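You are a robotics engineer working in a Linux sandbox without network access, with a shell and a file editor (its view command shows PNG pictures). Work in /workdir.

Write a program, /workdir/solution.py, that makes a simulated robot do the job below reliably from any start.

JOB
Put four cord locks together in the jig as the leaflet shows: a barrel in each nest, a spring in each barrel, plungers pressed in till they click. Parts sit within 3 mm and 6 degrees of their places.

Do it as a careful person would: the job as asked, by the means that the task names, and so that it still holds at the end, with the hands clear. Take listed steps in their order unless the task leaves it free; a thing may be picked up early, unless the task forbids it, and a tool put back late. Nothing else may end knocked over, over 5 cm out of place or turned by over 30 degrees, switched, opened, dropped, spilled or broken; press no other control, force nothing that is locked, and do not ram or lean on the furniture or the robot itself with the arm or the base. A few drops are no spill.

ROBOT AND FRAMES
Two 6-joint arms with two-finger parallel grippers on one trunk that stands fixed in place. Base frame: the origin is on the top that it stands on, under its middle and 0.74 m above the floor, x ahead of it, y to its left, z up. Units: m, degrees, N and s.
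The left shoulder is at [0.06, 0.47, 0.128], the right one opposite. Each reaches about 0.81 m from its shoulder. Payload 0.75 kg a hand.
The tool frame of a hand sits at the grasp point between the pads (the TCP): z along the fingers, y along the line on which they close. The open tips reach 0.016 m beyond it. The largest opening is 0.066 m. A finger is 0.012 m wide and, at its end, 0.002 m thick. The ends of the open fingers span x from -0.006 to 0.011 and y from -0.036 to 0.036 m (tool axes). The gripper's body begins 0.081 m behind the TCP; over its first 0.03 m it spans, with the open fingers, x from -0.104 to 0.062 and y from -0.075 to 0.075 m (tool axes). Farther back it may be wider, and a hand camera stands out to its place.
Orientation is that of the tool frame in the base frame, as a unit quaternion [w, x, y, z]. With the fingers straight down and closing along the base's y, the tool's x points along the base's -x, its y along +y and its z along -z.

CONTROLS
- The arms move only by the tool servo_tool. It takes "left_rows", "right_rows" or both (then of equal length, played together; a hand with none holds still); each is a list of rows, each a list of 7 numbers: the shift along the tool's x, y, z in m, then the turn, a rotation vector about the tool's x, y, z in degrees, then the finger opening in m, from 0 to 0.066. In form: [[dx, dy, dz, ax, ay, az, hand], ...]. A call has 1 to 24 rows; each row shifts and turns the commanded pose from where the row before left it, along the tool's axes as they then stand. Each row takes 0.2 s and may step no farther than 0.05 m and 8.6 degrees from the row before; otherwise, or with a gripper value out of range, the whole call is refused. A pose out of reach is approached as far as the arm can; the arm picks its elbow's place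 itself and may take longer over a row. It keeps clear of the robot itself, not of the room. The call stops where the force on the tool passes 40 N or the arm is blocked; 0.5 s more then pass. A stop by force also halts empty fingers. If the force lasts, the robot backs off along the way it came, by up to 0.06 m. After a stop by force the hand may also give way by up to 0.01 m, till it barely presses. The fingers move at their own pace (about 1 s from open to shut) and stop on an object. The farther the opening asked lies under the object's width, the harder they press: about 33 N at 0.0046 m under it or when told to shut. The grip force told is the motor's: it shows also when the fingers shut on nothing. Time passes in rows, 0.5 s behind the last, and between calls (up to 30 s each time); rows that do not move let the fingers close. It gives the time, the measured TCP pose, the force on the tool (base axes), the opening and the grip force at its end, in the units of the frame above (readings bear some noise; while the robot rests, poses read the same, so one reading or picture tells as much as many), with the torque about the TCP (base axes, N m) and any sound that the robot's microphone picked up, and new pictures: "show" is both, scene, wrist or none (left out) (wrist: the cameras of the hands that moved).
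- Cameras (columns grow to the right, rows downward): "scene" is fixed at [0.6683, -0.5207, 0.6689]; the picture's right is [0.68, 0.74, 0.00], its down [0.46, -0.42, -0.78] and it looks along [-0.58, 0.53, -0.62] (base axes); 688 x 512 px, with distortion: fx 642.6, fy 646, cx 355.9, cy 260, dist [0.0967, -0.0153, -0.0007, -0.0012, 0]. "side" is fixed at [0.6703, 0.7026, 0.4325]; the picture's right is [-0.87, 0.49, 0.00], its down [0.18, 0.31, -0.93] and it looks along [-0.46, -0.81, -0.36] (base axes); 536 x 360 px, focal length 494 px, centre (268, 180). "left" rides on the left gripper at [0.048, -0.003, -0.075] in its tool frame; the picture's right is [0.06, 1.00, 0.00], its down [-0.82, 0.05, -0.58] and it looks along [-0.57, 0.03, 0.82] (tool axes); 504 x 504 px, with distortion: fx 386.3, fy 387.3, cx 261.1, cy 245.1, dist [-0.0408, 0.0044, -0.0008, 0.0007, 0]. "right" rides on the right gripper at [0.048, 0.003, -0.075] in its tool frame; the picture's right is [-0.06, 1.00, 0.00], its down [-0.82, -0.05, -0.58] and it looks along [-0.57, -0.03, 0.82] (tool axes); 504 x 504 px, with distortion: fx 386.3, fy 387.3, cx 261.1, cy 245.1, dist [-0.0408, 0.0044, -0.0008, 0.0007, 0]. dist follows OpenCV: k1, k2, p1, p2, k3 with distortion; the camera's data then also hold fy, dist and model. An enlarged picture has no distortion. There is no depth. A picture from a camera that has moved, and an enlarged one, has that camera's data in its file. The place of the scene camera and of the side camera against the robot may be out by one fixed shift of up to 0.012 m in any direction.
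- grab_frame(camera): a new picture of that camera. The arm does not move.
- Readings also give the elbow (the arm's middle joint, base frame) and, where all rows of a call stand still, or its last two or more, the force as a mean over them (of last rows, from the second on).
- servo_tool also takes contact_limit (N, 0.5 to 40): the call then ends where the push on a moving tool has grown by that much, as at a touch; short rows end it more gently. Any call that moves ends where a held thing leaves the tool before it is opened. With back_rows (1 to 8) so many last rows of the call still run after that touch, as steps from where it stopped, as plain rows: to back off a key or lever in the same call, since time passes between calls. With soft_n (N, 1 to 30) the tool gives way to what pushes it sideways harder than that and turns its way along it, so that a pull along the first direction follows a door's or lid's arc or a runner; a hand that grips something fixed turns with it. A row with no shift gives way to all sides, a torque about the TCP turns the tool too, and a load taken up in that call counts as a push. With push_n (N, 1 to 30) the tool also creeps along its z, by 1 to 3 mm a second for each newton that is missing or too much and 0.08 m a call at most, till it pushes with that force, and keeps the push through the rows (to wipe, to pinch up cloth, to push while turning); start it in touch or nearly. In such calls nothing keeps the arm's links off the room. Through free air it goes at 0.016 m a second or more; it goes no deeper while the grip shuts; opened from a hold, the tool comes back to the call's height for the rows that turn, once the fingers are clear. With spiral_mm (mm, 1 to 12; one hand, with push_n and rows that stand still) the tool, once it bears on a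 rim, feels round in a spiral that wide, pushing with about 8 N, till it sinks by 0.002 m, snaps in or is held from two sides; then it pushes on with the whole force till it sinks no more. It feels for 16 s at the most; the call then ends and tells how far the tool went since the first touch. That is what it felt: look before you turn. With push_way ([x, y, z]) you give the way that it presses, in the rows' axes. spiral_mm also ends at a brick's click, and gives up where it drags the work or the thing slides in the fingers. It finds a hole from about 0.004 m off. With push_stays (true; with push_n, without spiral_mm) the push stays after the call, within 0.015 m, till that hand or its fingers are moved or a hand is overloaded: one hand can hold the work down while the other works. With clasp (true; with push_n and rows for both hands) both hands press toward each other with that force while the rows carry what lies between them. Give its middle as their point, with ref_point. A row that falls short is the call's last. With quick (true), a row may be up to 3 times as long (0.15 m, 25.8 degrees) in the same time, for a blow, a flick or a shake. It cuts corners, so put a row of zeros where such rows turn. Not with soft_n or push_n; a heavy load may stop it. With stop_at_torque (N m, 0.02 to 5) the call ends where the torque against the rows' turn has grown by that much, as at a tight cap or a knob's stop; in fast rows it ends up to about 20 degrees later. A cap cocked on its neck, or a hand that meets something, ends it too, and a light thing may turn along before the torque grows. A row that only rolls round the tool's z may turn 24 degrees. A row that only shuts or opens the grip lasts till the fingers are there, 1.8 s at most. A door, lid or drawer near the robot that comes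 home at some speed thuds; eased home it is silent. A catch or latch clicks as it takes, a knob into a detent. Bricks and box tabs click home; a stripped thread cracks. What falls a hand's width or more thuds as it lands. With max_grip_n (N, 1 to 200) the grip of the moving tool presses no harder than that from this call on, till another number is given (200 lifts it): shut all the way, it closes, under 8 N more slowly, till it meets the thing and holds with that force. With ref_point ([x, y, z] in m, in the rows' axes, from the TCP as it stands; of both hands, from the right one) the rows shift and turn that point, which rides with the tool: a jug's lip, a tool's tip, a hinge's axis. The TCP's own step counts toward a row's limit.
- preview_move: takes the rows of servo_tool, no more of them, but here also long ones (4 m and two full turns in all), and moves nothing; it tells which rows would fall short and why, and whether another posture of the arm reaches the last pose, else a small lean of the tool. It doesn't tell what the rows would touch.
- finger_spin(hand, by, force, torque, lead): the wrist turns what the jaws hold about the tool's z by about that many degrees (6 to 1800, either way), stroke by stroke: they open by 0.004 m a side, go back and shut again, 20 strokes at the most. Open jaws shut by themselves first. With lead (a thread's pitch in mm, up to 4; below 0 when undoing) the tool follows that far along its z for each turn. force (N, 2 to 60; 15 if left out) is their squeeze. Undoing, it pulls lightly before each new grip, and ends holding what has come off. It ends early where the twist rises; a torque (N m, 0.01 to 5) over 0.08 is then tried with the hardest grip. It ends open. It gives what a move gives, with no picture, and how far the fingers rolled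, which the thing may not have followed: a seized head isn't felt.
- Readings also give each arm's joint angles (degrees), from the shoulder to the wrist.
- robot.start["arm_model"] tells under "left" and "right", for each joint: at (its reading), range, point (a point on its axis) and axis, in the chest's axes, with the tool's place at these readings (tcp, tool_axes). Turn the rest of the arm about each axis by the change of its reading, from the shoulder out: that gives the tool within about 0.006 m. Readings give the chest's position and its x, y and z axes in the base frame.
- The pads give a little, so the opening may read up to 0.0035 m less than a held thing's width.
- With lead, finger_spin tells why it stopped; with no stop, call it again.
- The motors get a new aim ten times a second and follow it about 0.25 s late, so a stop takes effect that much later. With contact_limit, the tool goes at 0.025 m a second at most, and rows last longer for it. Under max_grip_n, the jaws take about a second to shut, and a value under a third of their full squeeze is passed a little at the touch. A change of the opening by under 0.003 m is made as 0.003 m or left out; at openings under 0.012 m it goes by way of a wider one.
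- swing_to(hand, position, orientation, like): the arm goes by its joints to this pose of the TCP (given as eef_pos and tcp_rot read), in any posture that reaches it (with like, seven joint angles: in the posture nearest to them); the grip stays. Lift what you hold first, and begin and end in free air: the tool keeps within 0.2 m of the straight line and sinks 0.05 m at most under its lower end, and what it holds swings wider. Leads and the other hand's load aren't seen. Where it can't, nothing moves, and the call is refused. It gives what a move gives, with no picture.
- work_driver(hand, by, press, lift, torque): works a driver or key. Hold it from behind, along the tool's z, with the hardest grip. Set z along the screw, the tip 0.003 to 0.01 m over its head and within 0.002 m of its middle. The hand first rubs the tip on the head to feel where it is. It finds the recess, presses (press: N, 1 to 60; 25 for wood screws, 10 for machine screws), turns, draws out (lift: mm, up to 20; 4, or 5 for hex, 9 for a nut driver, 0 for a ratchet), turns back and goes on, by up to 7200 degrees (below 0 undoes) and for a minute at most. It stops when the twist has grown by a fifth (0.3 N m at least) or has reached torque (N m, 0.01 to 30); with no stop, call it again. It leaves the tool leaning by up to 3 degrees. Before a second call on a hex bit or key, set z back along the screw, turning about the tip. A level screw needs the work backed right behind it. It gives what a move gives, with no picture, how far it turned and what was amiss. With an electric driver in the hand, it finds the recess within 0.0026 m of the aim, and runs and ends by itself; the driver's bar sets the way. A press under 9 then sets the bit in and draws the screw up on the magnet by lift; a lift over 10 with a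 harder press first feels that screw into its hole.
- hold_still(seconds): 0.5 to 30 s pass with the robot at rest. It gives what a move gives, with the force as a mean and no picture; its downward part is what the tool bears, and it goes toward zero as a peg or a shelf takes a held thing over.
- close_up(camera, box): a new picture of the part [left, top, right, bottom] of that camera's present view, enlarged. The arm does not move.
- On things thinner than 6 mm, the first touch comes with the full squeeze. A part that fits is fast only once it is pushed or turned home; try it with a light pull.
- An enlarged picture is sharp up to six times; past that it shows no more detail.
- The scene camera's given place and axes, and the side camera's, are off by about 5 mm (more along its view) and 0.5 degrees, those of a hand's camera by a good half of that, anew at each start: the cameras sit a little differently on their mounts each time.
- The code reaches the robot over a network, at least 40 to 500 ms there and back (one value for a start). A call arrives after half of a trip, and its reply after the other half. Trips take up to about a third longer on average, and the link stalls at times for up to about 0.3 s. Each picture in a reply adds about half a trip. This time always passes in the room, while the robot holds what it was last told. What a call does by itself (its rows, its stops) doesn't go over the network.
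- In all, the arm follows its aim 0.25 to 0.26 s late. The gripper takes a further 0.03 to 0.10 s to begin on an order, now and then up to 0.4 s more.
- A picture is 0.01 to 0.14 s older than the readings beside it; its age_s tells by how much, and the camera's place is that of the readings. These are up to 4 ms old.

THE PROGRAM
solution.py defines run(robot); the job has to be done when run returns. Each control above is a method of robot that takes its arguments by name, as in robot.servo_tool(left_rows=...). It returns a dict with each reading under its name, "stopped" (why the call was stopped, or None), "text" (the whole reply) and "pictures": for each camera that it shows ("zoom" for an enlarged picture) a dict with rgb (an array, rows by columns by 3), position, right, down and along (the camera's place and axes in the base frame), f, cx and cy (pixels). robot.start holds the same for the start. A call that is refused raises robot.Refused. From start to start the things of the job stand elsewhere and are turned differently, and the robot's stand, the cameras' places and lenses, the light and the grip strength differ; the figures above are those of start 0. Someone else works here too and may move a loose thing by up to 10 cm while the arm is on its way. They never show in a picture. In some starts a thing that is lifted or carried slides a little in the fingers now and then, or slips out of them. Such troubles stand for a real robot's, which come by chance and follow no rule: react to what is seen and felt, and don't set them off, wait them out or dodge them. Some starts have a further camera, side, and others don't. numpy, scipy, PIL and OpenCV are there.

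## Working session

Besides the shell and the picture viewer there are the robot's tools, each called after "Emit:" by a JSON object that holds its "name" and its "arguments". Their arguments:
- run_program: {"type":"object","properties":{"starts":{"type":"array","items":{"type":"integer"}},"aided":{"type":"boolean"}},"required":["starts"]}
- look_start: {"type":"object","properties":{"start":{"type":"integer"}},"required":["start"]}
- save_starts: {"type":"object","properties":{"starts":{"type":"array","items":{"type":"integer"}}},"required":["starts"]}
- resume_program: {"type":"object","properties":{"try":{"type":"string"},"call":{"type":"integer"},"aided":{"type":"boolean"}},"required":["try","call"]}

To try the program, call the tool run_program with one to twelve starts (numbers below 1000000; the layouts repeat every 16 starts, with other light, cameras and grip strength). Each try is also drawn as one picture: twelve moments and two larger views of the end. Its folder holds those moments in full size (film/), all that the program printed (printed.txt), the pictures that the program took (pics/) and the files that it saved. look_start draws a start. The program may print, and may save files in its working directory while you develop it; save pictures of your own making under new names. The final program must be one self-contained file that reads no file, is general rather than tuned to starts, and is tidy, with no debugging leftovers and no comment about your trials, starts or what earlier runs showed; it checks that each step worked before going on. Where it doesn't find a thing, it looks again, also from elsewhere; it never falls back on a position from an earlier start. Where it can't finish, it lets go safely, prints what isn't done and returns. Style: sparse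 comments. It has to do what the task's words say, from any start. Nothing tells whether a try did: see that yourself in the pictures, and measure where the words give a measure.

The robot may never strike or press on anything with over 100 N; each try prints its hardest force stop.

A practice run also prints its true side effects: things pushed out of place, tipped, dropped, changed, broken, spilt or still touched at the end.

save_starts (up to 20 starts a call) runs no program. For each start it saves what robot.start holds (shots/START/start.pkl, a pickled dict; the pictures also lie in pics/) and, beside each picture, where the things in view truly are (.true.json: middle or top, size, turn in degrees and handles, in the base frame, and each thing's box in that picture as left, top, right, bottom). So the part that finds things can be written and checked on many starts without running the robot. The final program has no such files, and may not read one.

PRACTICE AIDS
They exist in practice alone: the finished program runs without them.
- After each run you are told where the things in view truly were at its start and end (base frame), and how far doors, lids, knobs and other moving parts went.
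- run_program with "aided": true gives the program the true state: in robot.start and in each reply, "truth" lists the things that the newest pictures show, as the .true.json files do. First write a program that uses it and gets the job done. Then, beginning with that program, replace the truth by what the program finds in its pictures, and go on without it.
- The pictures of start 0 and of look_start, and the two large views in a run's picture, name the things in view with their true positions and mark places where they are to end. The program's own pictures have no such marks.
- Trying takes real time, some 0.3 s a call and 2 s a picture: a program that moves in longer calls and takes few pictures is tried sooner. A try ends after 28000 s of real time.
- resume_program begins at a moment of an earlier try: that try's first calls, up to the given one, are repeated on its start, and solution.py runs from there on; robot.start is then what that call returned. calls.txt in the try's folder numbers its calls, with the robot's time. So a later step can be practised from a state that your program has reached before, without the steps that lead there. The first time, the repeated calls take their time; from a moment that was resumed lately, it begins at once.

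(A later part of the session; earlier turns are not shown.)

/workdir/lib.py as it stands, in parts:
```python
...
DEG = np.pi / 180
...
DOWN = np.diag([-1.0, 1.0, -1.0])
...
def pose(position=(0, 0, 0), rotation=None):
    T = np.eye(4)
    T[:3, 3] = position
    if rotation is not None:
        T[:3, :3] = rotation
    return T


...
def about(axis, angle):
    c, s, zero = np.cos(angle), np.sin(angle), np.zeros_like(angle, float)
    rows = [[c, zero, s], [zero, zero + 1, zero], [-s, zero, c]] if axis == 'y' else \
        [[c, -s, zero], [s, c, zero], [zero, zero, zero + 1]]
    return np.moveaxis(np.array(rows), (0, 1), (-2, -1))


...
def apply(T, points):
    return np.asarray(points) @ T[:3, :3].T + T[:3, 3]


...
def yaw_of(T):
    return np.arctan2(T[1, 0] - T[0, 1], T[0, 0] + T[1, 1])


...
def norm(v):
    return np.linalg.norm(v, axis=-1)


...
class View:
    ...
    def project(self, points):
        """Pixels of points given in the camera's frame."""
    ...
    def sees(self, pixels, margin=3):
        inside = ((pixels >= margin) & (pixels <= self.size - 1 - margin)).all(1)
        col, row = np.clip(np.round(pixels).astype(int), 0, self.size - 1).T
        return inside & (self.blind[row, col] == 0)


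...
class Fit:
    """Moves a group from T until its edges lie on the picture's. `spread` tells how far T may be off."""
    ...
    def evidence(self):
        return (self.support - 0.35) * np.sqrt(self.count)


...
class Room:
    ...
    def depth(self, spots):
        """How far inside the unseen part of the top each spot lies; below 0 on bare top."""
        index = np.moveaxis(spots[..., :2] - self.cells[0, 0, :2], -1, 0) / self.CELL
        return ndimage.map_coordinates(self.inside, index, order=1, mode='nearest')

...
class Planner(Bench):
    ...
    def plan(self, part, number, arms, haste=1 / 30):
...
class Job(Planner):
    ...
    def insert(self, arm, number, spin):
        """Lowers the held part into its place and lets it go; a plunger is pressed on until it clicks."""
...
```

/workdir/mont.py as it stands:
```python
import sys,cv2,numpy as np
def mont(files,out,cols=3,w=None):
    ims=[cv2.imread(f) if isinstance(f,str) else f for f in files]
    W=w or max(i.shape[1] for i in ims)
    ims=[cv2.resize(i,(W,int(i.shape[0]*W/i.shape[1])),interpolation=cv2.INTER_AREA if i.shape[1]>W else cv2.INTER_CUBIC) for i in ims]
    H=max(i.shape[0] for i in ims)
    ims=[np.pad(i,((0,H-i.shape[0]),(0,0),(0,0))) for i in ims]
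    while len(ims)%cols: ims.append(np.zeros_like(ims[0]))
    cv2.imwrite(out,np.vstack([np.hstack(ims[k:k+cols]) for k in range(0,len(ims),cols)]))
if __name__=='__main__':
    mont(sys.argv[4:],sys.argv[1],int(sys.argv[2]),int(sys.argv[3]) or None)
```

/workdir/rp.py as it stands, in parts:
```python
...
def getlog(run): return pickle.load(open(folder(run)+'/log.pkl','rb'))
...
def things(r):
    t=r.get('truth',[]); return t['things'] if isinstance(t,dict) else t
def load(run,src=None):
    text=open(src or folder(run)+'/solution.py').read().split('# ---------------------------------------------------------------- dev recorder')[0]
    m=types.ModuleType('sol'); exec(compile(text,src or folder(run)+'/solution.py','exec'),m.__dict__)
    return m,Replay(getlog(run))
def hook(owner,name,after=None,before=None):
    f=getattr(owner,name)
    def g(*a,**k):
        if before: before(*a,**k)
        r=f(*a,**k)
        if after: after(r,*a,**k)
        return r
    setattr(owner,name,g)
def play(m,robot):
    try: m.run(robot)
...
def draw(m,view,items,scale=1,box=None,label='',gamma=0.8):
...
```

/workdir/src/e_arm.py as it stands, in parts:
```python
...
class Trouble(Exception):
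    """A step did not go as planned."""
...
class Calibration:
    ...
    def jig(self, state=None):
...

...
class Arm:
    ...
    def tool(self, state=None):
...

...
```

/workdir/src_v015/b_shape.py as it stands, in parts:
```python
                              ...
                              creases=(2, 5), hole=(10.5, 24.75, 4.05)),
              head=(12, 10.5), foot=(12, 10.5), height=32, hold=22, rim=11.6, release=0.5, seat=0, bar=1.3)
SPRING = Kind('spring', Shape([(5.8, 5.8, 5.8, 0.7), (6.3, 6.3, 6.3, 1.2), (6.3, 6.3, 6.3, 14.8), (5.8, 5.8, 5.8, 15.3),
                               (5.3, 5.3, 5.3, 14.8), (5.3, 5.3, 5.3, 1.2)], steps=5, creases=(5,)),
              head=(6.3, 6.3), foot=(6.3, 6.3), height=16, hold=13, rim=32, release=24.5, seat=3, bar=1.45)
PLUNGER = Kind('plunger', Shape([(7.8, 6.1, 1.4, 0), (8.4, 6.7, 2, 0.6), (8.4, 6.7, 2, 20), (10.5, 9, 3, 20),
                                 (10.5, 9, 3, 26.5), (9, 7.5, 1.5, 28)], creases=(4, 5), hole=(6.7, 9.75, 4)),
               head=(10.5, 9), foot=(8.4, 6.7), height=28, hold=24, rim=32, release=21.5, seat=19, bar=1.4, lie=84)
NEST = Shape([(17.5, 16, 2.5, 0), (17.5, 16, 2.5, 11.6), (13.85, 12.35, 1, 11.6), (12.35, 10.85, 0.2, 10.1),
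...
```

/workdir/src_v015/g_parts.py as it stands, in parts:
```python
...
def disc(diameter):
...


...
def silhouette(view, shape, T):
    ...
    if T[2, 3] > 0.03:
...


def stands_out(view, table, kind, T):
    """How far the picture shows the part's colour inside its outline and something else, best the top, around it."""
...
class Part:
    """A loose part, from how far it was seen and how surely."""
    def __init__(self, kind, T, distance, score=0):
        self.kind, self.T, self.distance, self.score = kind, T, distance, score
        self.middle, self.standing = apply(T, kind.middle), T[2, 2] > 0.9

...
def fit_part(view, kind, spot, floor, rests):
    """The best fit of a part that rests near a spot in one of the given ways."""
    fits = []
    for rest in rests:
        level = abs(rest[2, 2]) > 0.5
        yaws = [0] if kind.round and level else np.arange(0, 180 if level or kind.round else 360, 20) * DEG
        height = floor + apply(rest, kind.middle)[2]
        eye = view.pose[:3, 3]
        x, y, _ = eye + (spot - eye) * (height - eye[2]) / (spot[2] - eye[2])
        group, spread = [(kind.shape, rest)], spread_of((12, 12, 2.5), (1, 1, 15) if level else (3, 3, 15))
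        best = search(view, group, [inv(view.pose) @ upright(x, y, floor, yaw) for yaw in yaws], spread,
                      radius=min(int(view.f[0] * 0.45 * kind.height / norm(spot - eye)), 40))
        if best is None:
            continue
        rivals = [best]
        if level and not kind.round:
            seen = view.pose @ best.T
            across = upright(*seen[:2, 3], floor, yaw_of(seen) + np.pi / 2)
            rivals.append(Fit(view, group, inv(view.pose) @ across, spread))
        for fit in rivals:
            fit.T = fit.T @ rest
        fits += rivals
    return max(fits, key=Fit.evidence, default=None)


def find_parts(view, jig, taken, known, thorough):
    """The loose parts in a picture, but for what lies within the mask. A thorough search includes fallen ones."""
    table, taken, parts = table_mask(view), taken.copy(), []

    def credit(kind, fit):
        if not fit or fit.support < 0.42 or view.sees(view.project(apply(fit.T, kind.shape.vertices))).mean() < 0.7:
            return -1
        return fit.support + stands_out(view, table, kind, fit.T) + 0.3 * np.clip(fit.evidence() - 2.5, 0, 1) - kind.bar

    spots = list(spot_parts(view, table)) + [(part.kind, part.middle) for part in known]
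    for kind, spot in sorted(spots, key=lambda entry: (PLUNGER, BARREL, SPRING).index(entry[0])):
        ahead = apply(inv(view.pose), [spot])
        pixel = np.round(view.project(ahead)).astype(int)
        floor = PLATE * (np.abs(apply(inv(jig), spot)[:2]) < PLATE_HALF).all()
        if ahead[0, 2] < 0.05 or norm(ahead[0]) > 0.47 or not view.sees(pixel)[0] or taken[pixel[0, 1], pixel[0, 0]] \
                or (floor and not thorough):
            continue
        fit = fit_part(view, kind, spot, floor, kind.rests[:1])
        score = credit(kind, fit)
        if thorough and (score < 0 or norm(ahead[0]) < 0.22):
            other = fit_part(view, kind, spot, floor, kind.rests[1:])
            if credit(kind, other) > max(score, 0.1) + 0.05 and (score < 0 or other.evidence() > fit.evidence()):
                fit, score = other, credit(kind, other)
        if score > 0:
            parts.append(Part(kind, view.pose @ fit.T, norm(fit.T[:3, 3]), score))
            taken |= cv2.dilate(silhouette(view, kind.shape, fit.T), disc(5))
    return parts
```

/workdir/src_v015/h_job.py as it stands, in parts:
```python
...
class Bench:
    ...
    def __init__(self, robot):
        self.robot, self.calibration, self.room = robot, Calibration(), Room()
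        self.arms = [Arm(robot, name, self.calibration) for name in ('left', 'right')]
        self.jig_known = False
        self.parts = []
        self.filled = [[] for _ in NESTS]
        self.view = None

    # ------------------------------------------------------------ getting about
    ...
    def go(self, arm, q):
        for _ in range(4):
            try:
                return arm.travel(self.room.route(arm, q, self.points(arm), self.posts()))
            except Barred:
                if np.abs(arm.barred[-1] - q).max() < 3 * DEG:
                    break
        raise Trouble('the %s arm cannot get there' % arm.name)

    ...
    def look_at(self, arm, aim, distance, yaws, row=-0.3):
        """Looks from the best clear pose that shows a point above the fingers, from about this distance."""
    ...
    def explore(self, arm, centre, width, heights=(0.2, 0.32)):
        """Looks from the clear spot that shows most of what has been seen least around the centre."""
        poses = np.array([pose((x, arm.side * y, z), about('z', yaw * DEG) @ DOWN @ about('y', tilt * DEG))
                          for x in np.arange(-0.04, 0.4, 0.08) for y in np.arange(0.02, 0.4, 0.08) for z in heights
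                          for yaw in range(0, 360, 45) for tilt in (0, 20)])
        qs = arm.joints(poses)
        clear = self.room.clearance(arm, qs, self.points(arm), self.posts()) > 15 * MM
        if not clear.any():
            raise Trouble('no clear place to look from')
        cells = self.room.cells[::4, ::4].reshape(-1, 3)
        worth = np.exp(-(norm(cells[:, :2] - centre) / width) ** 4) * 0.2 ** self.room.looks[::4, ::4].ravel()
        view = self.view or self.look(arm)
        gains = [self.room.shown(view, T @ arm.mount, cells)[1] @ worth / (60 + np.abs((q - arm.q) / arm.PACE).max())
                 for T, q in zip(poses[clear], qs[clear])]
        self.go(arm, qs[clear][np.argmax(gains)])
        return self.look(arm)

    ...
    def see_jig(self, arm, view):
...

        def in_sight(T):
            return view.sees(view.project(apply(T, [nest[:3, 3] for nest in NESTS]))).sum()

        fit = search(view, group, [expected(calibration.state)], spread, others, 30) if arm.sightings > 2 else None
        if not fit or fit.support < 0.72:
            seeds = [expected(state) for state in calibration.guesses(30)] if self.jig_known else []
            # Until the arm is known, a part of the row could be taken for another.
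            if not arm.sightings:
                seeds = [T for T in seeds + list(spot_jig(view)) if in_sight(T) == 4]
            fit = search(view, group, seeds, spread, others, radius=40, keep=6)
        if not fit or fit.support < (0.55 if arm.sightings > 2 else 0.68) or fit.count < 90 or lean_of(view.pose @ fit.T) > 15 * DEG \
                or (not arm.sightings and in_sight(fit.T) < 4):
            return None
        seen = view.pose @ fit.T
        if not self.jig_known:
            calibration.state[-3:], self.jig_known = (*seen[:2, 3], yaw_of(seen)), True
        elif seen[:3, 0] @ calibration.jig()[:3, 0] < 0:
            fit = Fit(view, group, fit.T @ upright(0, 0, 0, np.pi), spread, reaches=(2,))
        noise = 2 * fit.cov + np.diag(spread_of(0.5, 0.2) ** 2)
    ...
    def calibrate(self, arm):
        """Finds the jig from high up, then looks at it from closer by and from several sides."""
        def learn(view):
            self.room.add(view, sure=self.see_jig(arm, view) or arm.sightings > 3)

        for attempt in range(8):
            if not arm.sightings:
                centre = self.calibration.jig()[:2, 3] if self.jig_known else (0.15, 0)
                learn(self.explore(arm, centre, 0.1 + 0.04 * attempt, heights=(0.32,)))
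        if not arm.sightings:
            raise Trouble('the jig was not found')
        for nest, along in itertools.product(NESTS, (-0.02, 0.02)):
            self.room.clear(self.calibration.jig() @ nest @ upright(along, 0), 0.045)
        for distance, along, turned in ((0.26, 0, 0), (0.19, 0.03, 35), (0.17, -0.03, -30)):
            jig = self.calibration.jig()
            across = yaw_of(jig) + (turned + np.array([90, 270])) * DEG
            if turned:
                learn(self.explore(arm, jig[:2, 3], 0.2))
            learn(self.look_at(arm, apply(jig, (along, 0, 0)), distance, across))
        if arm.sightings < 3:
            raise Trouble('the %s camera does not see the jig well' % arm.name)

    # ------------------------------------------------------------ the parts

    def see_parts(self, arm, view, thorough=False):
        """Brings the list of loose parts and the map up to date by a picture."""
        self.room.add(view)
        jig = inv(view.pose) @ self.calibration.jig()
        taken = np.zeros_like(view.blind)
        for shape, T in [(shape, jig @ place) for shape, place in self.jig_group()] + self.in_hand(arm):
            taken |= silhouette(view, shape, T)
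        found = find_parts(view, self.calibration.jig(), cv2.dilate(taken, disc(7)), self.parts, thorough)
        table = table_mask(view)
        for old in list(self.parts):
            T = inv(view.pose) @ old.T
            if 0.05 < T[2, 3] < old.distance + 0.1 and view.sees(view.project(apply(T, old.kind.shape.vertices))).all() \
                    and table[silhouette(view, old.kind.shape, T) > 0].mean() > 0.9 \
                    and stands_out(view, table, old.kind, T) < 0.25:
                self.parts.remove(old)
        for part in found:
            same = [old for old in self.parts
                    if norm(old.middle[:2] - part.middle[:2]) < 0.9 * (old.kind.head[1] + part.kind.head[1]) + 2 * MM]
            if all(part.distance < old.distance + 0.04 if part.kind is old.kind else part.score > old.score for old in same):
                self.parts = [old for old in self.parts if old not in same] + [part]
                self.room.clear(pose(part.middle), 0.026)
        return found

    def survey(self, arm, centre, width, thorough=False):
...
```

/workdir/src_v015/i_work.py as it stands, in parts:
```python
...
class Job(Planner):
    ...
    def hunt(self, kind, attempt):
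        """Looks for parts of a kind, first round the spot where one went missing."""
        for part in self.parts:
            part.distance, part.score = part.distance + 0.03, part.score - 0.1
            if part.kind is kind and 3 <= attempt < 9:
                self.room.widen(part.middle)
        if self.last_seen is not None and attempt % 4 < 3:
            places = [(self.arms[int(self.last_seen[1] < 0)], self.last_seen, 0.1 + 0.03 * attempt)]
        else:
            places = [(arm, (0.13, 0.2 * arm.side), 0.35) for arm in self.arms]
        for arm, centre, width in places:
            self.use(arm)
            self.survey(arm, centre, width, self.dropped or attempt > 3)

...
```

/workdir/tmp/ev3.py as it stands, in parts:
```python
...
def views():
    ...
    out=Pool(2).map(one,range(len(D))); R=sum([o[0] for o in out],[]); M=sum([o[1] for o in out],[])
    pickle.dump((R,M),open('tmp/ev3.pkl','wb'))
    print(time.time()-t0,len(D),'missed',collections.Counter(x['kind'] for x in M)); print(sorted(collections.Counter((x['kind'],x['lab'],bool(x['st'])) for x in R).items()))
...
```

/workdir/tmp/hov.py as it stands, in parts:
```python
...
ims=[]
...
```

View /workdir/tmp/o.png

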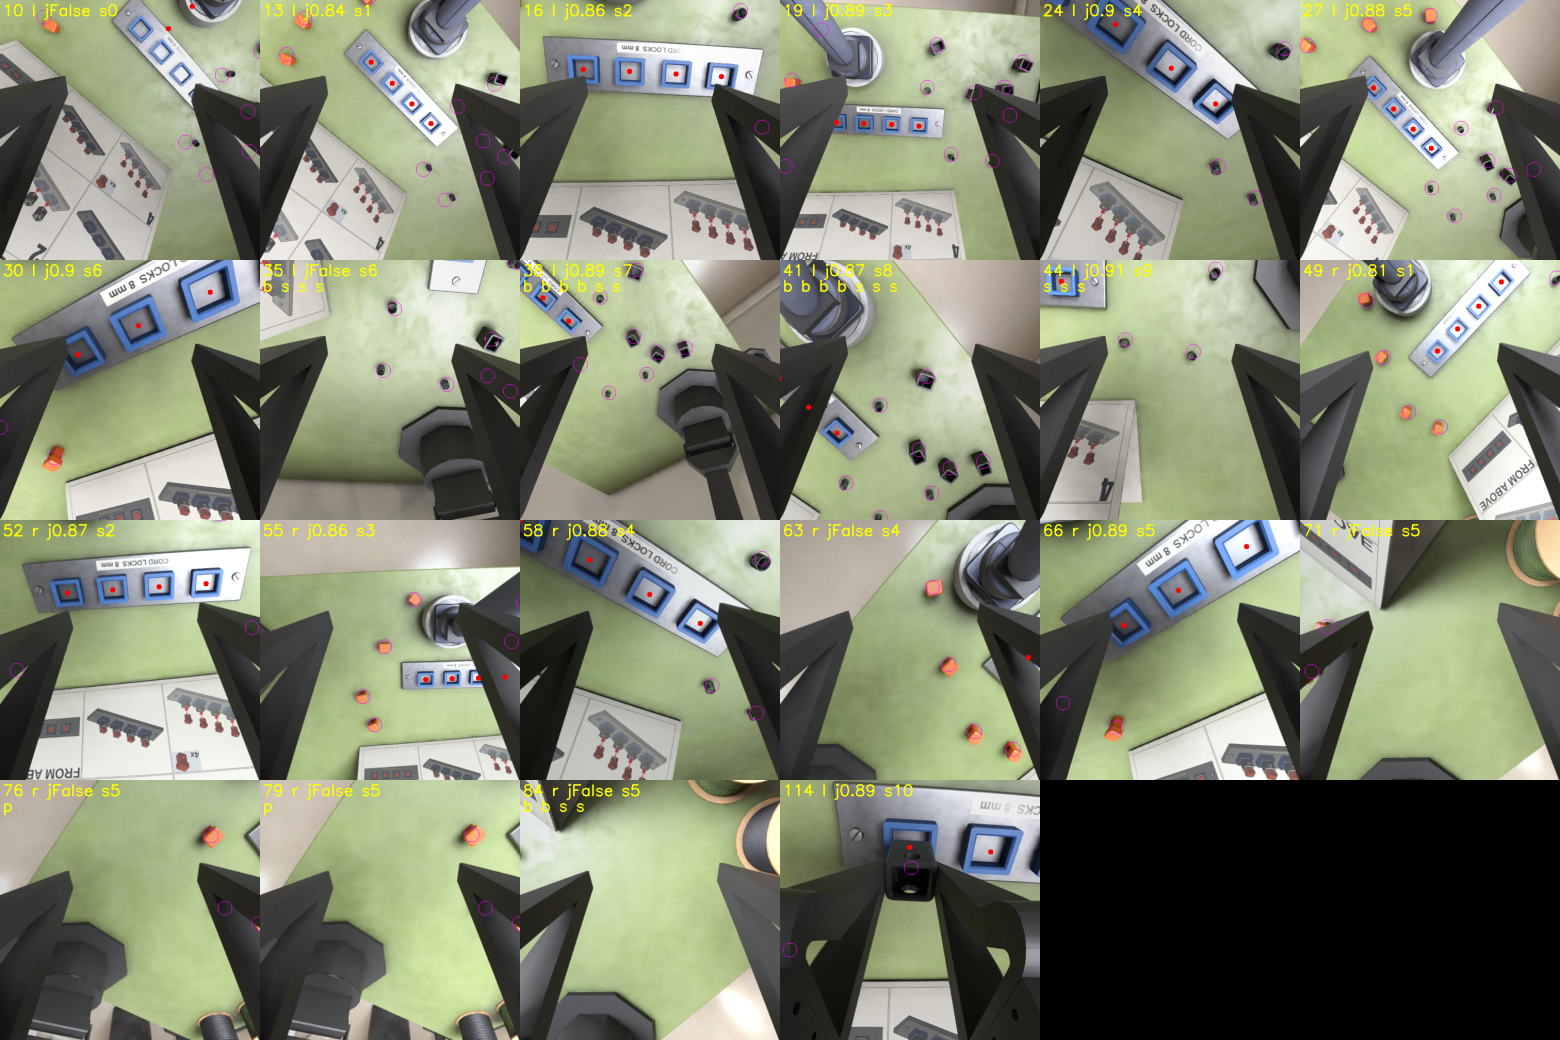

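View /workdir/tmp/o2.png

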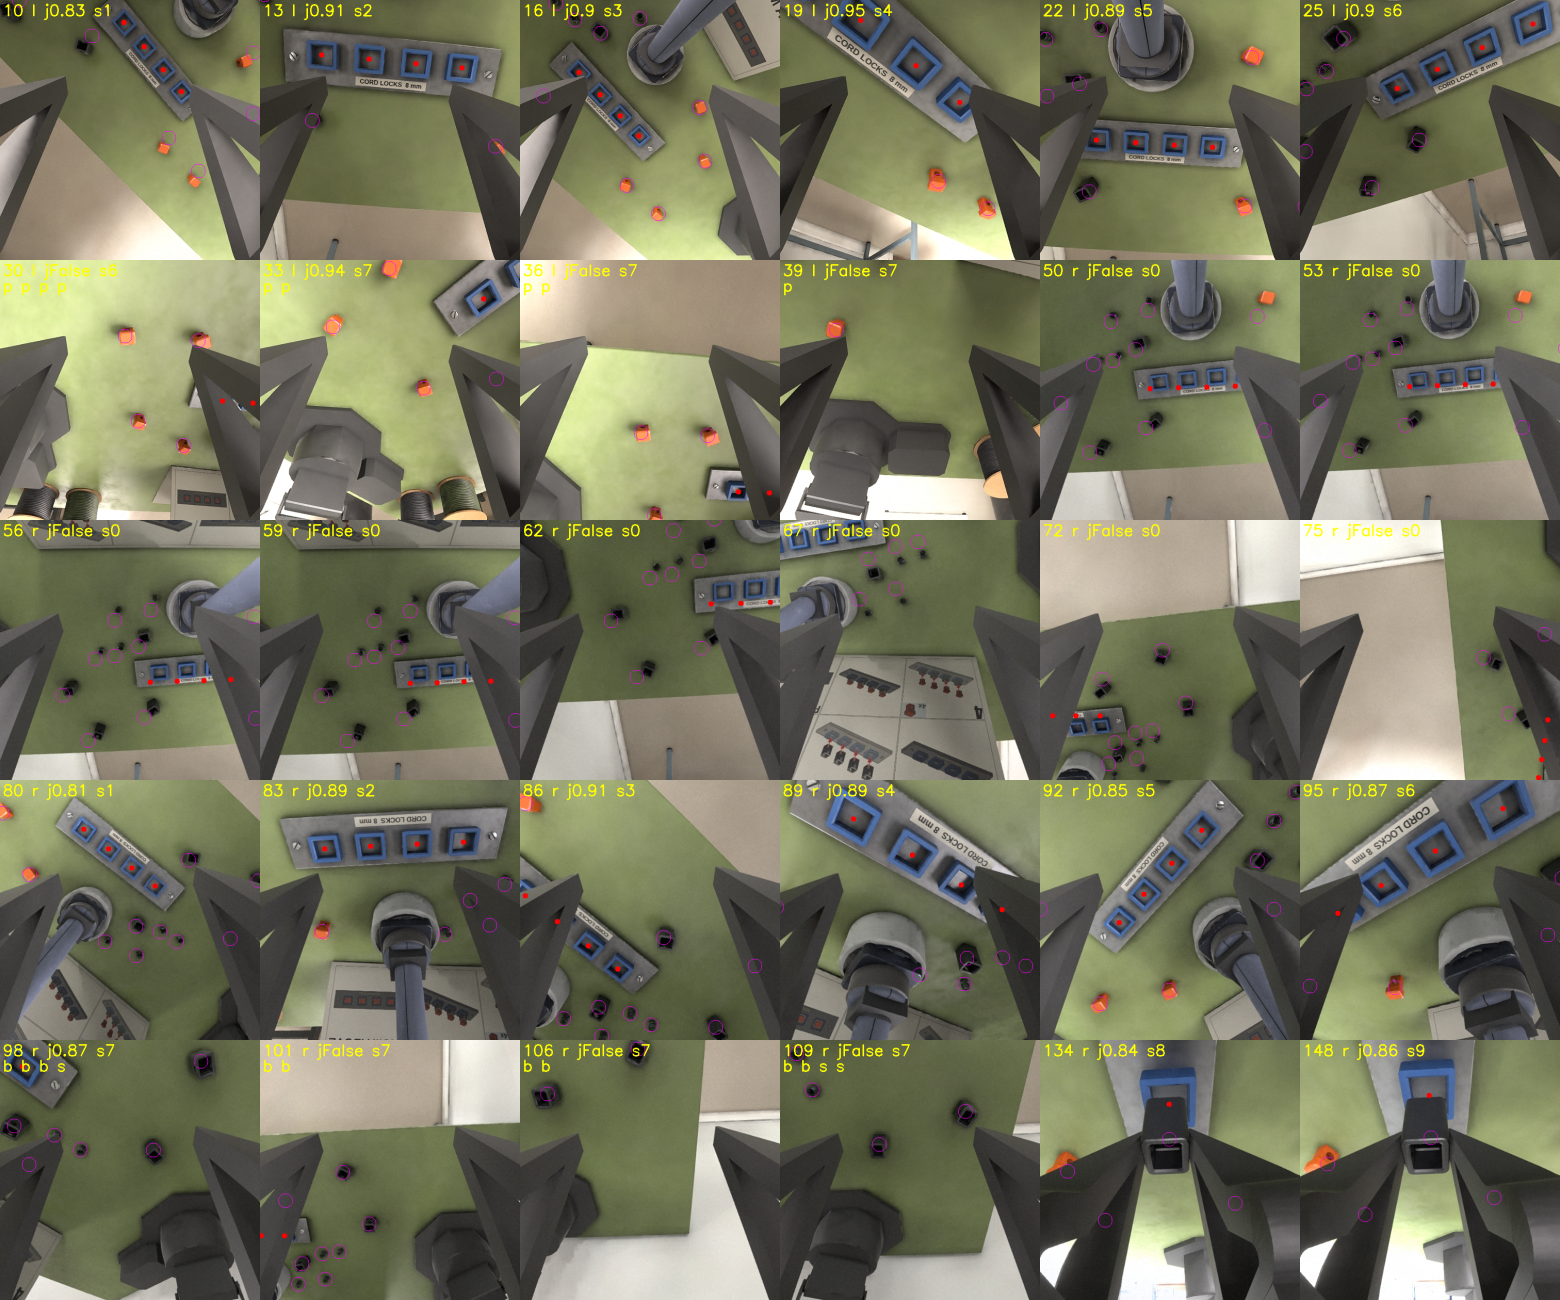

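```bash
cd /workdir && python3 - <<'E'
def sub(p,pairs):
    s=open(p).read()
    for a,b in pairs:
        assert s.count(a)==1,(p,a,s.count(a))
        s=s.replace(a,b)
    open(p,'w').write(s)
sub('src/h_job.py',[
("""        poses = np.array([pose((x, arm.side * y, z), about('z', yaw * DEG) @ DOWN @ about('y', tilt * DEG))
""","""        dx, dy, spin = self.random.uniform(-0.5, 0.5, 3) * (0.08, 0.08, 45)
        poses = np.array([pose((x + dx, arm.side * y + dy, z), about('z', (yaw + spin) * DEG) @ DOWN @ about('y', tilt * DEG))
"""),
("""        worth = np.exp(-(norm(cells[:, :2] - centre) / width) ** 4) * 0.2 ** self.room.looks[::4, ::4].ravel()
""","""        worth = np.exp(-(norm(cells[:, :2] - centre) / width) ** 4) * 0.3 ** self.room.looks[::4, ::4].ravel() \\
            * np.where(self.room.depth(cells) < 0.03, 1, 0.3)
"""),
("        self.view = None\n","        self.view, self.random = None, np.random.default_rng(0)\n"),
("""            if not arm.sightings:
                centre = self.calibration.jig()[:2, 3] if self.jig_known else (0.15, 0)
                learn(self.explore(arm, centre, 0.1 + 0.04 * attempt, heights=(0.32,)))
""","""            jig = self.calibration.jig()
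            if not self.jig_known:
                learn(self.explore(arm, (0.15, 0), 0.1 + 0.04 * attempt, heights=(0.32,)))
            elif not arm.sightings:
                learn(self.look_at(arm, jig[:3, 3], 0.34, yaw_of(jig) + (25 * attempt + np.array([90, 270])) * DEG))
"""),
("""            raise Trouble('the %s camera does not see the jig well' % arm.name)
""","""            raise Trouble('the %s camera does not see the jig well' % arm.name)
        self.room.looks[:] = 0
""")])
sub('src/i_work.py',[("""        for part in self.parts:
            part.distance,""","""        self.room.looks *= 0.5
        for part in self.parts:
            part.distance,"""),
("places = [(arm, (0.13, 0.2 * arm.side), 0.35) for arm in self.arms]","places = [(arm, (0.13, 0.2 * arm.side), 0.24 + 0.05 * (attempt % 4)) for arm in self.arms]"),
("        for _ in range(4):\n            self.survey(arm, (0.13, 0.2 * arm.side), 0.25)","        for _ in range(4):\n            self.survey(arm, (0.13, 0.2 * arm.side), 0.24)")])
E
./build.sh
export OMP_NUM_THREADS=1; ./py tmp/hov.py 015_start4:1 015_start0:2 015_start5:1 015_start9:1 & cat > tmp/reel.py <<'E'
from rp import *
import sys
for run in sys.argv[1:]:
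    log=getlog(run); seen={}
    for n,(nm,k,r) in enumerate(log):
        if isinstance(r,str): continue
        if 'leant' in r.get('text',''): print(run,n,'LEANT',r['text'][:200])
        for t in things(r):
            if 'cord lock' in t['name'] or 'spring' in t['name']: continue
            c=np.array(t['centre'])*1000; L=seen.setdefault(t['name'],[])
            near=[e for e in L if np.linalg.norm(e[0]-c)<60]
            if not near: L.append([c,n])
            else:
                if np.linalg.norm(near[0][0]-c)>1.5: print(run,t['name'],near[0][1],n,near[0][0],c)
                near[0][:]=[c,n]
E
./py tmp/reel.py 015_start{0,1,2,4,5,8,9,11}; ./py tmp/moves.py 015_start{0,1,2,5,8,9,11}; wait
```

```text
1561 lib.py
015_start4 shock cord reel 274 275 [ 520. -310.   43.] [ 533. -319.   43.]
015_start0 390 steel spring [   1. -198.    8.] 96.0 0
015_start0 501 steel spring [126. -74.  20.] -161.0 0
015_start0 548 steel spring [126. -17.  20.] -80.0 0
015_start0 589 steel spring [126.  37.  20.] -139.0 0
015_start0 632 steel spring [127.  93.  20.] -172.0 0
015_start1 454 steel spring [124. 124.  20.] -14.0 1
015_start1 528 steel spring [124.  68.  20.] 97.0 0
015_start1 665 steel spring [123.  12.  20.] -19.0 0
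015_start1 848 steel spring [123. -45.  20.] 14.0 0
015_start2 469 steel spring [124. 124.  20.] 58.0 0
015_start5 247 cord lock barrel [-33. 164.  16.] -31.0 0
015_start5 290 steel spring [ 72. 204.   8.] -61.0 0
015_start5 581 steel spring [124.  68.  20.] 18.0 0
015_start5 632 steel spring [124.  13.  20.] -43.0 0
015_start5 679 steel spring [124. -44.  20.] 73.0 0
015_start8 607 steel spring [124.  13.  20.] 36.0 0
015_start8 651 steel spring [124. -45.  20.] 18.0 0
015_start9 438 cord lock plunger [ 160. -221.   14.] -122.0 0
015_start9 482 steel spring [125. 124.  20.] 151.0 0
015_start9 565 steel spring [124.  69.  20.] 140.0 0
015_start9 626 steel spring [125.  13.  20.] -148.0 0
015_start9 672 steel spring [125. -44.  20.] 9.0 0
015_start11 781 steel spring [127. -73.  20.] -73.0 0
015_start11 828 steel spring [125. -18.  20.] -101.0 0
015_start11 871 steel spring [126.  38.  20.] 161.0 0
015_start11 914 steel spring [126.  94.  20.] 138.0 1
015_start4 276 [ 0.48 -0.34  0.02] 31.965917393757163 [ 35.57  31.49  86.79 -34.42  68.29 108.06]
END enough
015_start0 404 [ 0.04 -0.16  0.01] 0.6089235794518055 [ 93.09  10.34 110.5    0.45  58.55 -88.  ]
015_start0 411 [0.23 0.22 0.01] 15.718585885467418 [-49.65  -2.06 125.93 -10.58  42.41  32.45]
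END enough
015_start5 291 [0.03 0.12 0.01] 8.064184358549346 [-89.1   18.73 100.14  -8.59  63.97 110.9 ]
END enough
015_start9 499 [ 0.07 -0.23  0.01] 7.877137650123969 [  85.34    2.39  117.44    2.49   68.15 -165.09]
END enough
```

View /workdir/tmp/o.png

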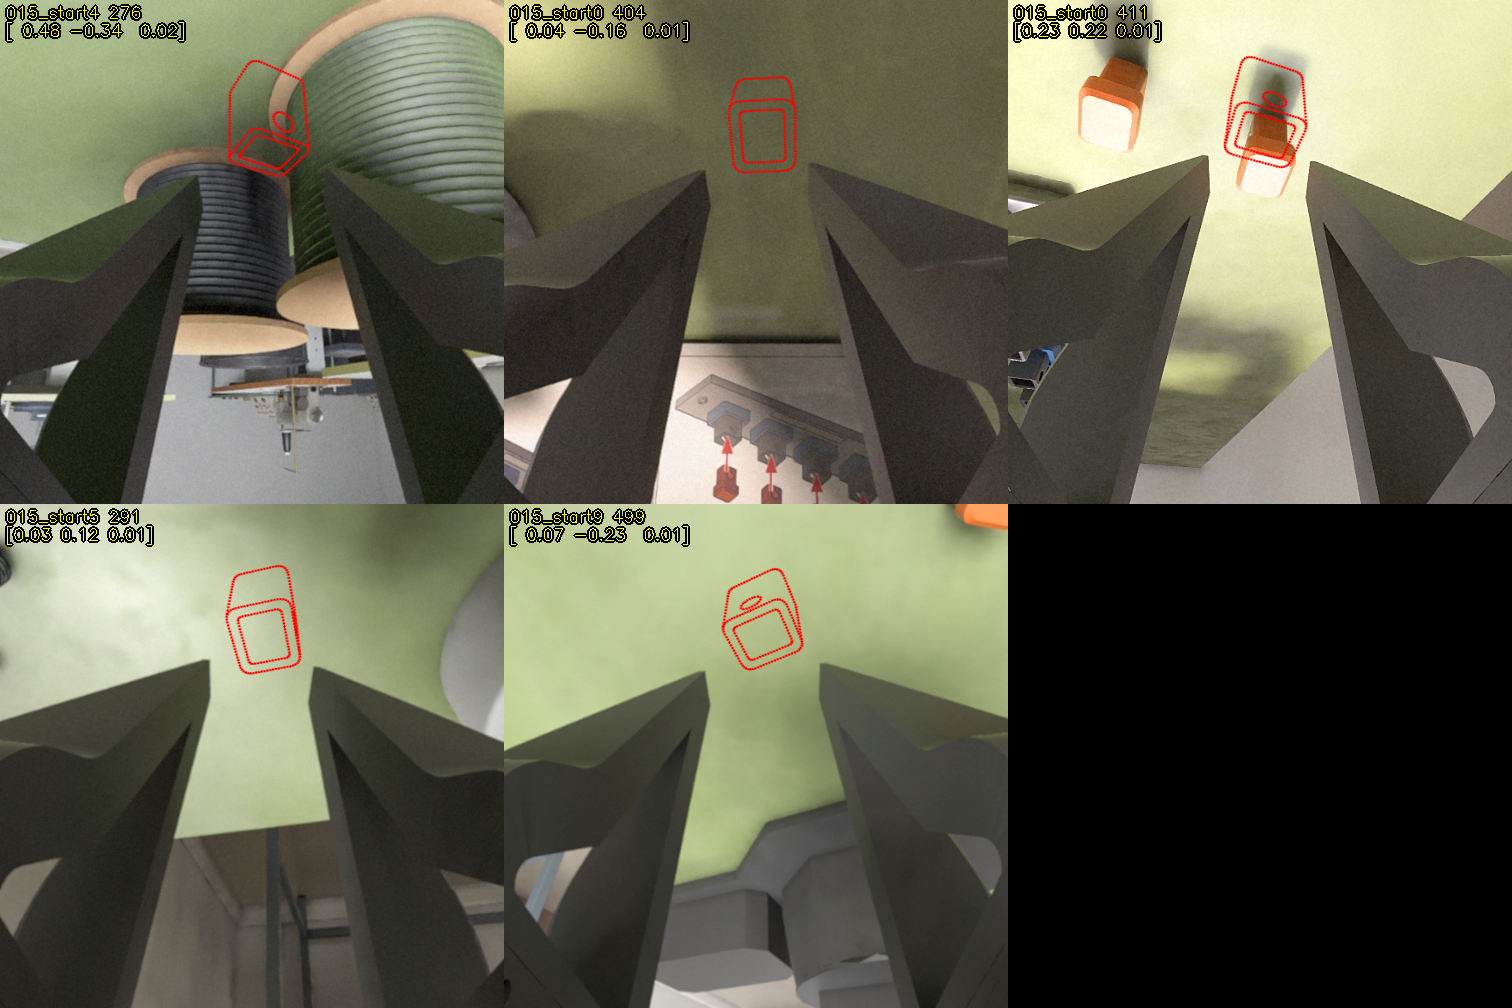

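```bash
cd /workdir; cat > tmp/ev4.py <<'E'
from rp import *
import lib as m
sys.path.insert(0,'tmp'); import ev3
R,M=pickle.load(open('tmp/ev3.pkl','rb')); D=ev3.views()
for k in ('barrel','spring','plunger'):
    for near in (1,0):
        s=np.array([x['score'] for x in R if x['kind']==k==x['lab'] and x['st'] and (x['dist']<0.22)==near])
        print(k,near,len(s),np.percentile(s,[0,2,5,10,25,50]))
bad=[x for x in R if (x['kind']!=x['lab'] and not 466<=x['i']<=471) or not x['st']]
ims=[]
for x in sorted(bad,key=lambda x:-x['score']):
    v,_=ev3.mk(D[x['i']]); ims.append(cv2.resize(draw(m,v,[([(ev3.K[x['kind']].shape,np.eye(4))],x['T'])],3,'auto',''),(150,150)))
    cv2.putText(ims[-1],'%s%s %.2f %.2f'%(x['kind'][:1],'S' if x['st'] else 'L',x['score'],x['dist']),(1,13),0,0.5,(0,255,255)); cv2.putText(ims[-1],str(x['i']),(1,146),0,0.45,(0,255,255))
mont(ims,'tmp/o.png',10,150)
E
./py tmp/ev4.py
```

```text
barrel 1 71 [0.2  0.34 0.37 0.42 0.7  0.85]
barrel 0 263 [0.2  0.28 0.39 0.53 0.67 0.91]
spring 1 78 [0.18 0.24 0.27 0.45 0.6  0.75]
spring 0 333 [0.01 0.1  0.2  0.3  0.4  0.52]
plunger 1 28 [0.18 0.5  0.8  0.87 0.93 1.02]
plunger 0 275 [0.1  0.4  0.51 0.57 0.78 0.99]
```

View /workdir/tmp/o.png

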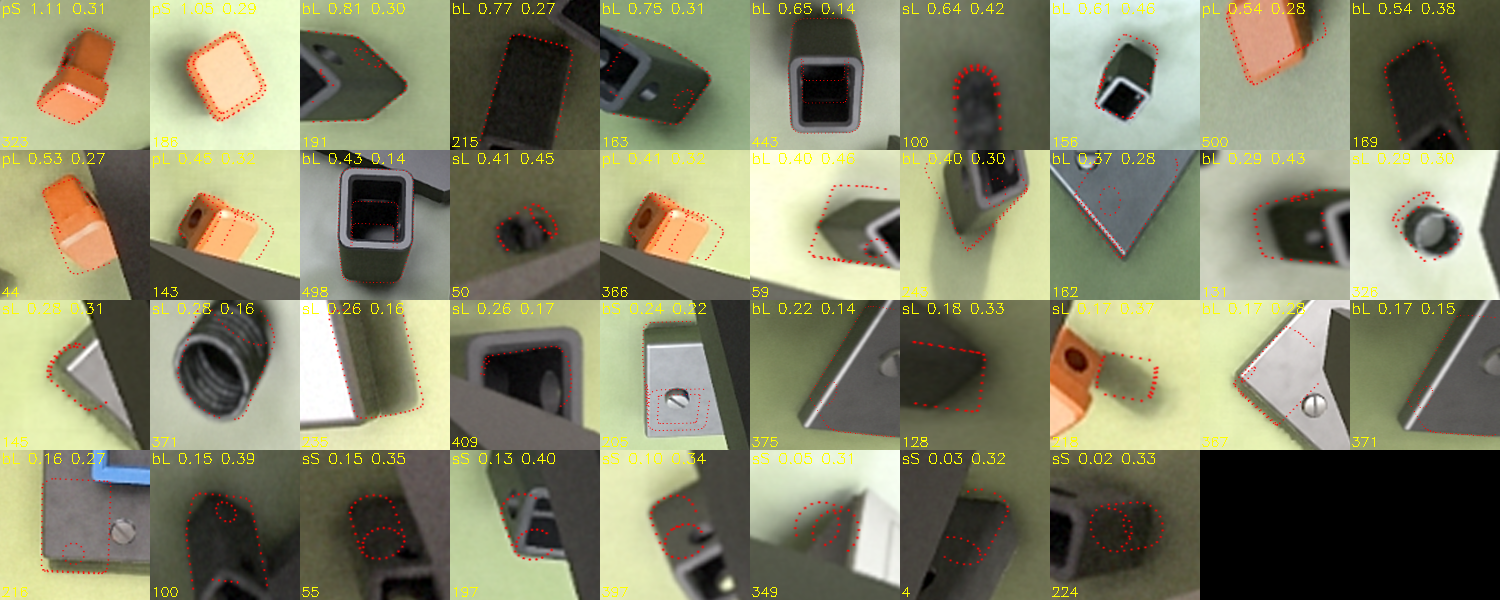

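```bash
cd /workdir && python3 - <<'E'
def sub(p,pairs):
    s=open(p).read()
    for a,b in pairs:
        assert s.count(a)==1,(p,a,s.count(a))
        s=s.replace(a,b)
    open(p,'w').write(s)
sub('src/b_shape.py',[("bar=1.3)","bar=1.48)"),("bar=1.45)","bar=1.6)"),("bar=1.4,","bar=1.5,")])
s=open('src/g_parts.py').read()
a=s.index("    def credit(kind, fit):"); b=s.index("    spots = list(")
s=s[:a]+s[b:]
a=s.index("        fit = fit_part(view, kind, spot, floor, kind.rests[:1])"); b=s.index("    return parts")
s=s[:a]+'''        fit = fit_part(view, kind, spot, floor, kind.rests if thorough else kind.rests[:1])
        if thorough and fit and fit.support > 0.42:
            fit = fit_part(view, kind, apply(view.pose @ fit.T, kind.middle), floor, kind.rests)
        if not fit or fit.support < 0.42:
            continue
        score = fit.support + stands_out(view, table, kind, fit.T) + 0.3 * np.clip(fit.evidence() - 2.5, 0, 1) - kind.bar
        part = Part(kind, view.pose @ fit.T, norm(fit.T[:3, 3]), score)
        shown = view.sees(view.project(apply(fit.T, kind.shape.vertices)), 8).mean()
        if score > 0 and (shown > 0.7 if part.standing else shown == 1 and part.distance < 0.38):
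            parts.append(part)
            taken |= cv2.dilate(silhouette(view, kind.shape, fit.T), disc(5))
'''+s[b:]
s=s.replace("    return max(fits, key=Fit.evidence, default=None)","    return max(fits, key=lambda fit: fit.evidence() + 0.4 * ((view.pose @ fit.T)[2, 2] > 0.9), default=None)")
s=s.replace("        self.kind, self.T, self.distance, self.score = kind, T, distance, score\n","        self.kind, self.T, self.distance, self.score, self.sightings = kind, T, distance, score, 1\n")
open('src/g_parts.py','w').write(s)
sub('src/h_job.py',[("""            if all(part.distance < old.distance + 0.04 if""","""            for old in same:
                if old.kind is part.kind:
                    old.sightings = part.sightings = old.sightings + 1
            if all(part.distance < old.distance + 0.04 if""")])
sub('src/i_work.py',[("if part.kind is kind and 3 <= attempt < 9:","if part.kind is kind and part.sightings > 2 and 3 <= attempt < 11:")])
E
./build.sh; (OMP_NUM_THREADS=1 nohup ./py tmp/ev3.py 1 1 > tmp/ev3.txt 2>&1 &); cat > tmp/sp.py <<'E'
from rp import *
import sys
log=getlog(sys.argv[1]); prev=None
for n in range(int(sys.argv[2]),int(sys.argv[3])):
    nm,k,r=log[n]
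    if isinstance(r,str): continue
    s=[(np.array(t['centre'])*1000,t.get('tilt')) for t in things(r) if 'spring' in t['name'] and abs(t['centre'][0]-0.125)<0.02]
    print(n,nm,np.array(r.get('left_eef_pos',[0]))*1000,r.get('left_opening'),s)
E
./py tmp/sp.py 015_start2 262 300 | grep -v preview | cut -c1-130; cat tmp/pics.py
```

```text
1561 lib.py
262 servo_tool [197.3 204.1  39.7] 0.0252 []
263 servo_tool [198.6 204.6  35.8] 0.0252 []
264 servo_tool [197.4 205.1  32.2] 0.0252 []
265 servo_tool [198.2 206.6  27.7] 0.0252 []
266 servo_tool [198.1 207.2  24.8] 0.0252 []
267 servo_tool [197.9 207.3  23.3] 0.0252 []
268 servo_tool [197.7 207.2  23.2] 0.0252 []
269 servo_tool [197.8 207.   23.3] 0.0111 []
271 servo_tool [196.4 198.9  73.1] 0.0111 []
273 servo_tool [130.3 -37.9  80.7] 0.0111 [(array([124., -44.,  69.]), 1)]
274 grab_frame [0] None [(array([124., -44.,  69.]), 1)]
276 servo_tool [127.2 -37.6  75.1] 0.0111 [(array([121., -43.,  63.]), 1)]
277 servo_tool [127.5 -38.   74.2] 0.0111 [(array([121., -44.,  62.]), 1)]
278 servo_tool [127.8 -37.6  73. ] 0.0111 [(array([122., -44.,  61.]), 1)]
279 servo_tool [128.4 -37.   71.4] 0.0111 [(array([122., -43.,  59.]), 1)]
280 servo_tool [128.4 -37.   71.4] 0.0111 [(array([122., -43.,  59.]), 1)]
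281 servo_tool [128.3 -37.4  71.5] 0.0111 [(array([122., -43.,  59.]), 1)]
282 servo_tool [127.3 -37.6  71.2] 0.0111 [(array([121., -44.,  59.]), 0)]
283 servo_tool [127.3 -37.8  71.2] 0.0111 [(array([121., -44.,  59.]), 0)]
284 servo_tool [128.  -37.7  71.4] 0.0111 [(array([122., -44.,  60.]), 1)]
285 servo_tool [128.  -37.9  71.4] 0.0111 [(array([122., -44.,  60.]), 1)]
287 servo_tool [127.3 -37.2  82.3] 0.0111 [(array([121., -43.,  70.]), 1)]
289 servo_tool [128.6 -37.7  81.7] 0.0111 [(array([122., -43.,  70.]), 0)]
290 grab_frame [0] None [(array([122., -43.,  70.]), 0)]
292 servo_tool [126.8 -36.6  77.6] 0.0111 [(array([121., -43.,  65.]), 1)]
293 servo_tool [127.8 -37.1  73.7] 0.0111 [(array([122., -43.,  62.]), 1)]
294 servo_tool [128.1 -39.5  72.3] 0.0111 [(array([122., -46.,  60.]), 1)]
295 servo_tool [128.  -38.5  70.4] 0.0111 [(array([122., -45.,  59.]), 1)]
296 servo_tool [127.9 -38.   69. ] 0.0111 [(array([122., -44.,  57.]), 1)]
297 servo_tool [128.  -36.3  66.3] 0.0111 [(array([121., -42.,  54.]), 0)]
298 servo_tool [128.  -37.1  63.9] 0.0111 [(array([121., -43.,  52.]), 0)]
299 servo_tool [128.  -37.2  61.6] 0.0111 [(array([121., -43.,  50.]), 0)]
from rp import *
import sys
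ims=[]
for key in sys.argv[1:]:
    run,ns=key.split(':'); log=getlog(run)
    for n in ns.split(','):
        im=list(unpack(log[int(n)][2])['pictures'].values())[0]['rgb'][...,::-1]; im=cv2.resize((255*(im/255.)**0.8).astype(np.uint8),(400,400)); cv2.putText(im,run[4:]+':'+n,(5,15),0,0.5,(0,255,255)); ims.append(im)
w=min(4,len(ims)); ims+=[ims[0]*0]*(-len(ims)%w)
cv2.imwrite('tmp/o.png',np.vstack([np.hstack(ims[i:i+w]) for i in range(0,len(ims),w)]))
```

```bash
cd /workdir; cat > tmp/hold.py <<'E'
from rp import *
import sys
for run in sys.argv[1:]:
    m,robot=load(run); m.note=lambda *a:None
    D=[]; st={}
    def pk(r,s,plan): st['first']=plan.arm.hold.copy(); st['pickn']=robot.n
    def bl(s,arm,view): st['prior']=arm.hold.copy()
    def al(r,s,arm,view): st['post']=arm.hold.copy()
    def an(r,s,arm,view,number):
        if arm.load: D.append(dict(run=run,n=robot.n,kind=arm.load.name,arm=arm.name,first=st['first'],prior=st['prior'],post=st['post'],nest=r.copy(),tool=arm.tool(),mount=arm.mount,pic=robot.log[robot.n][2]['pictures'][arm.name],opening=arm.opening,number=number,steps=[],pickn=st['pickn'])); ad(None,arm,None)
    def ad(r,arm,aims):
        if D and arm.load and D[-1]['pickn']==st['pickn'] and arm.name==D[-1]['arm']:
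            P=m.apply(arm.tool()@arm.hold,arm.load.middle)
            t=[t for t in things(robot.last) if arm.load.name in t['name'] and m.norm(np.array(t['centre'])-P)<0.012]
            if t: D[-1]['steps'].append((arm.tool(),np.array(t[0]['centre']),t[0].get('tilt'),t[0]['yaw']))
    hook(m.Job,'pick',after=pk); hook(m.Job,'see_load',before=bl,after=al); hook(m.Job,'see_nest',after=an); hook(m.Arm,'drive',after=ad)
    play(m,robot); pickle.dump(D,open('tmp/hold_%s.pkl'%run,'wb')); print(run,len(D))
E
export OMP_NUM_THREADS=1; timeout 570 ./py tmp/hold.py 015_start2 015_start0 015_start5 015_start8 015_start9; cat tmp/ev3.txt
```

```text
Stopped: no plunger could be put into nest 3
Not done: the plunger in nest 1, the plunger in nest 2, the plunger in nest 3
015_start2 10
All four cord locks are put together.
015_start0 15
All four cord locks are put together.
015_start5 12
All four cord locks are put together.
015_start8 16
All four cord locks are put together.
015_start9 13
```

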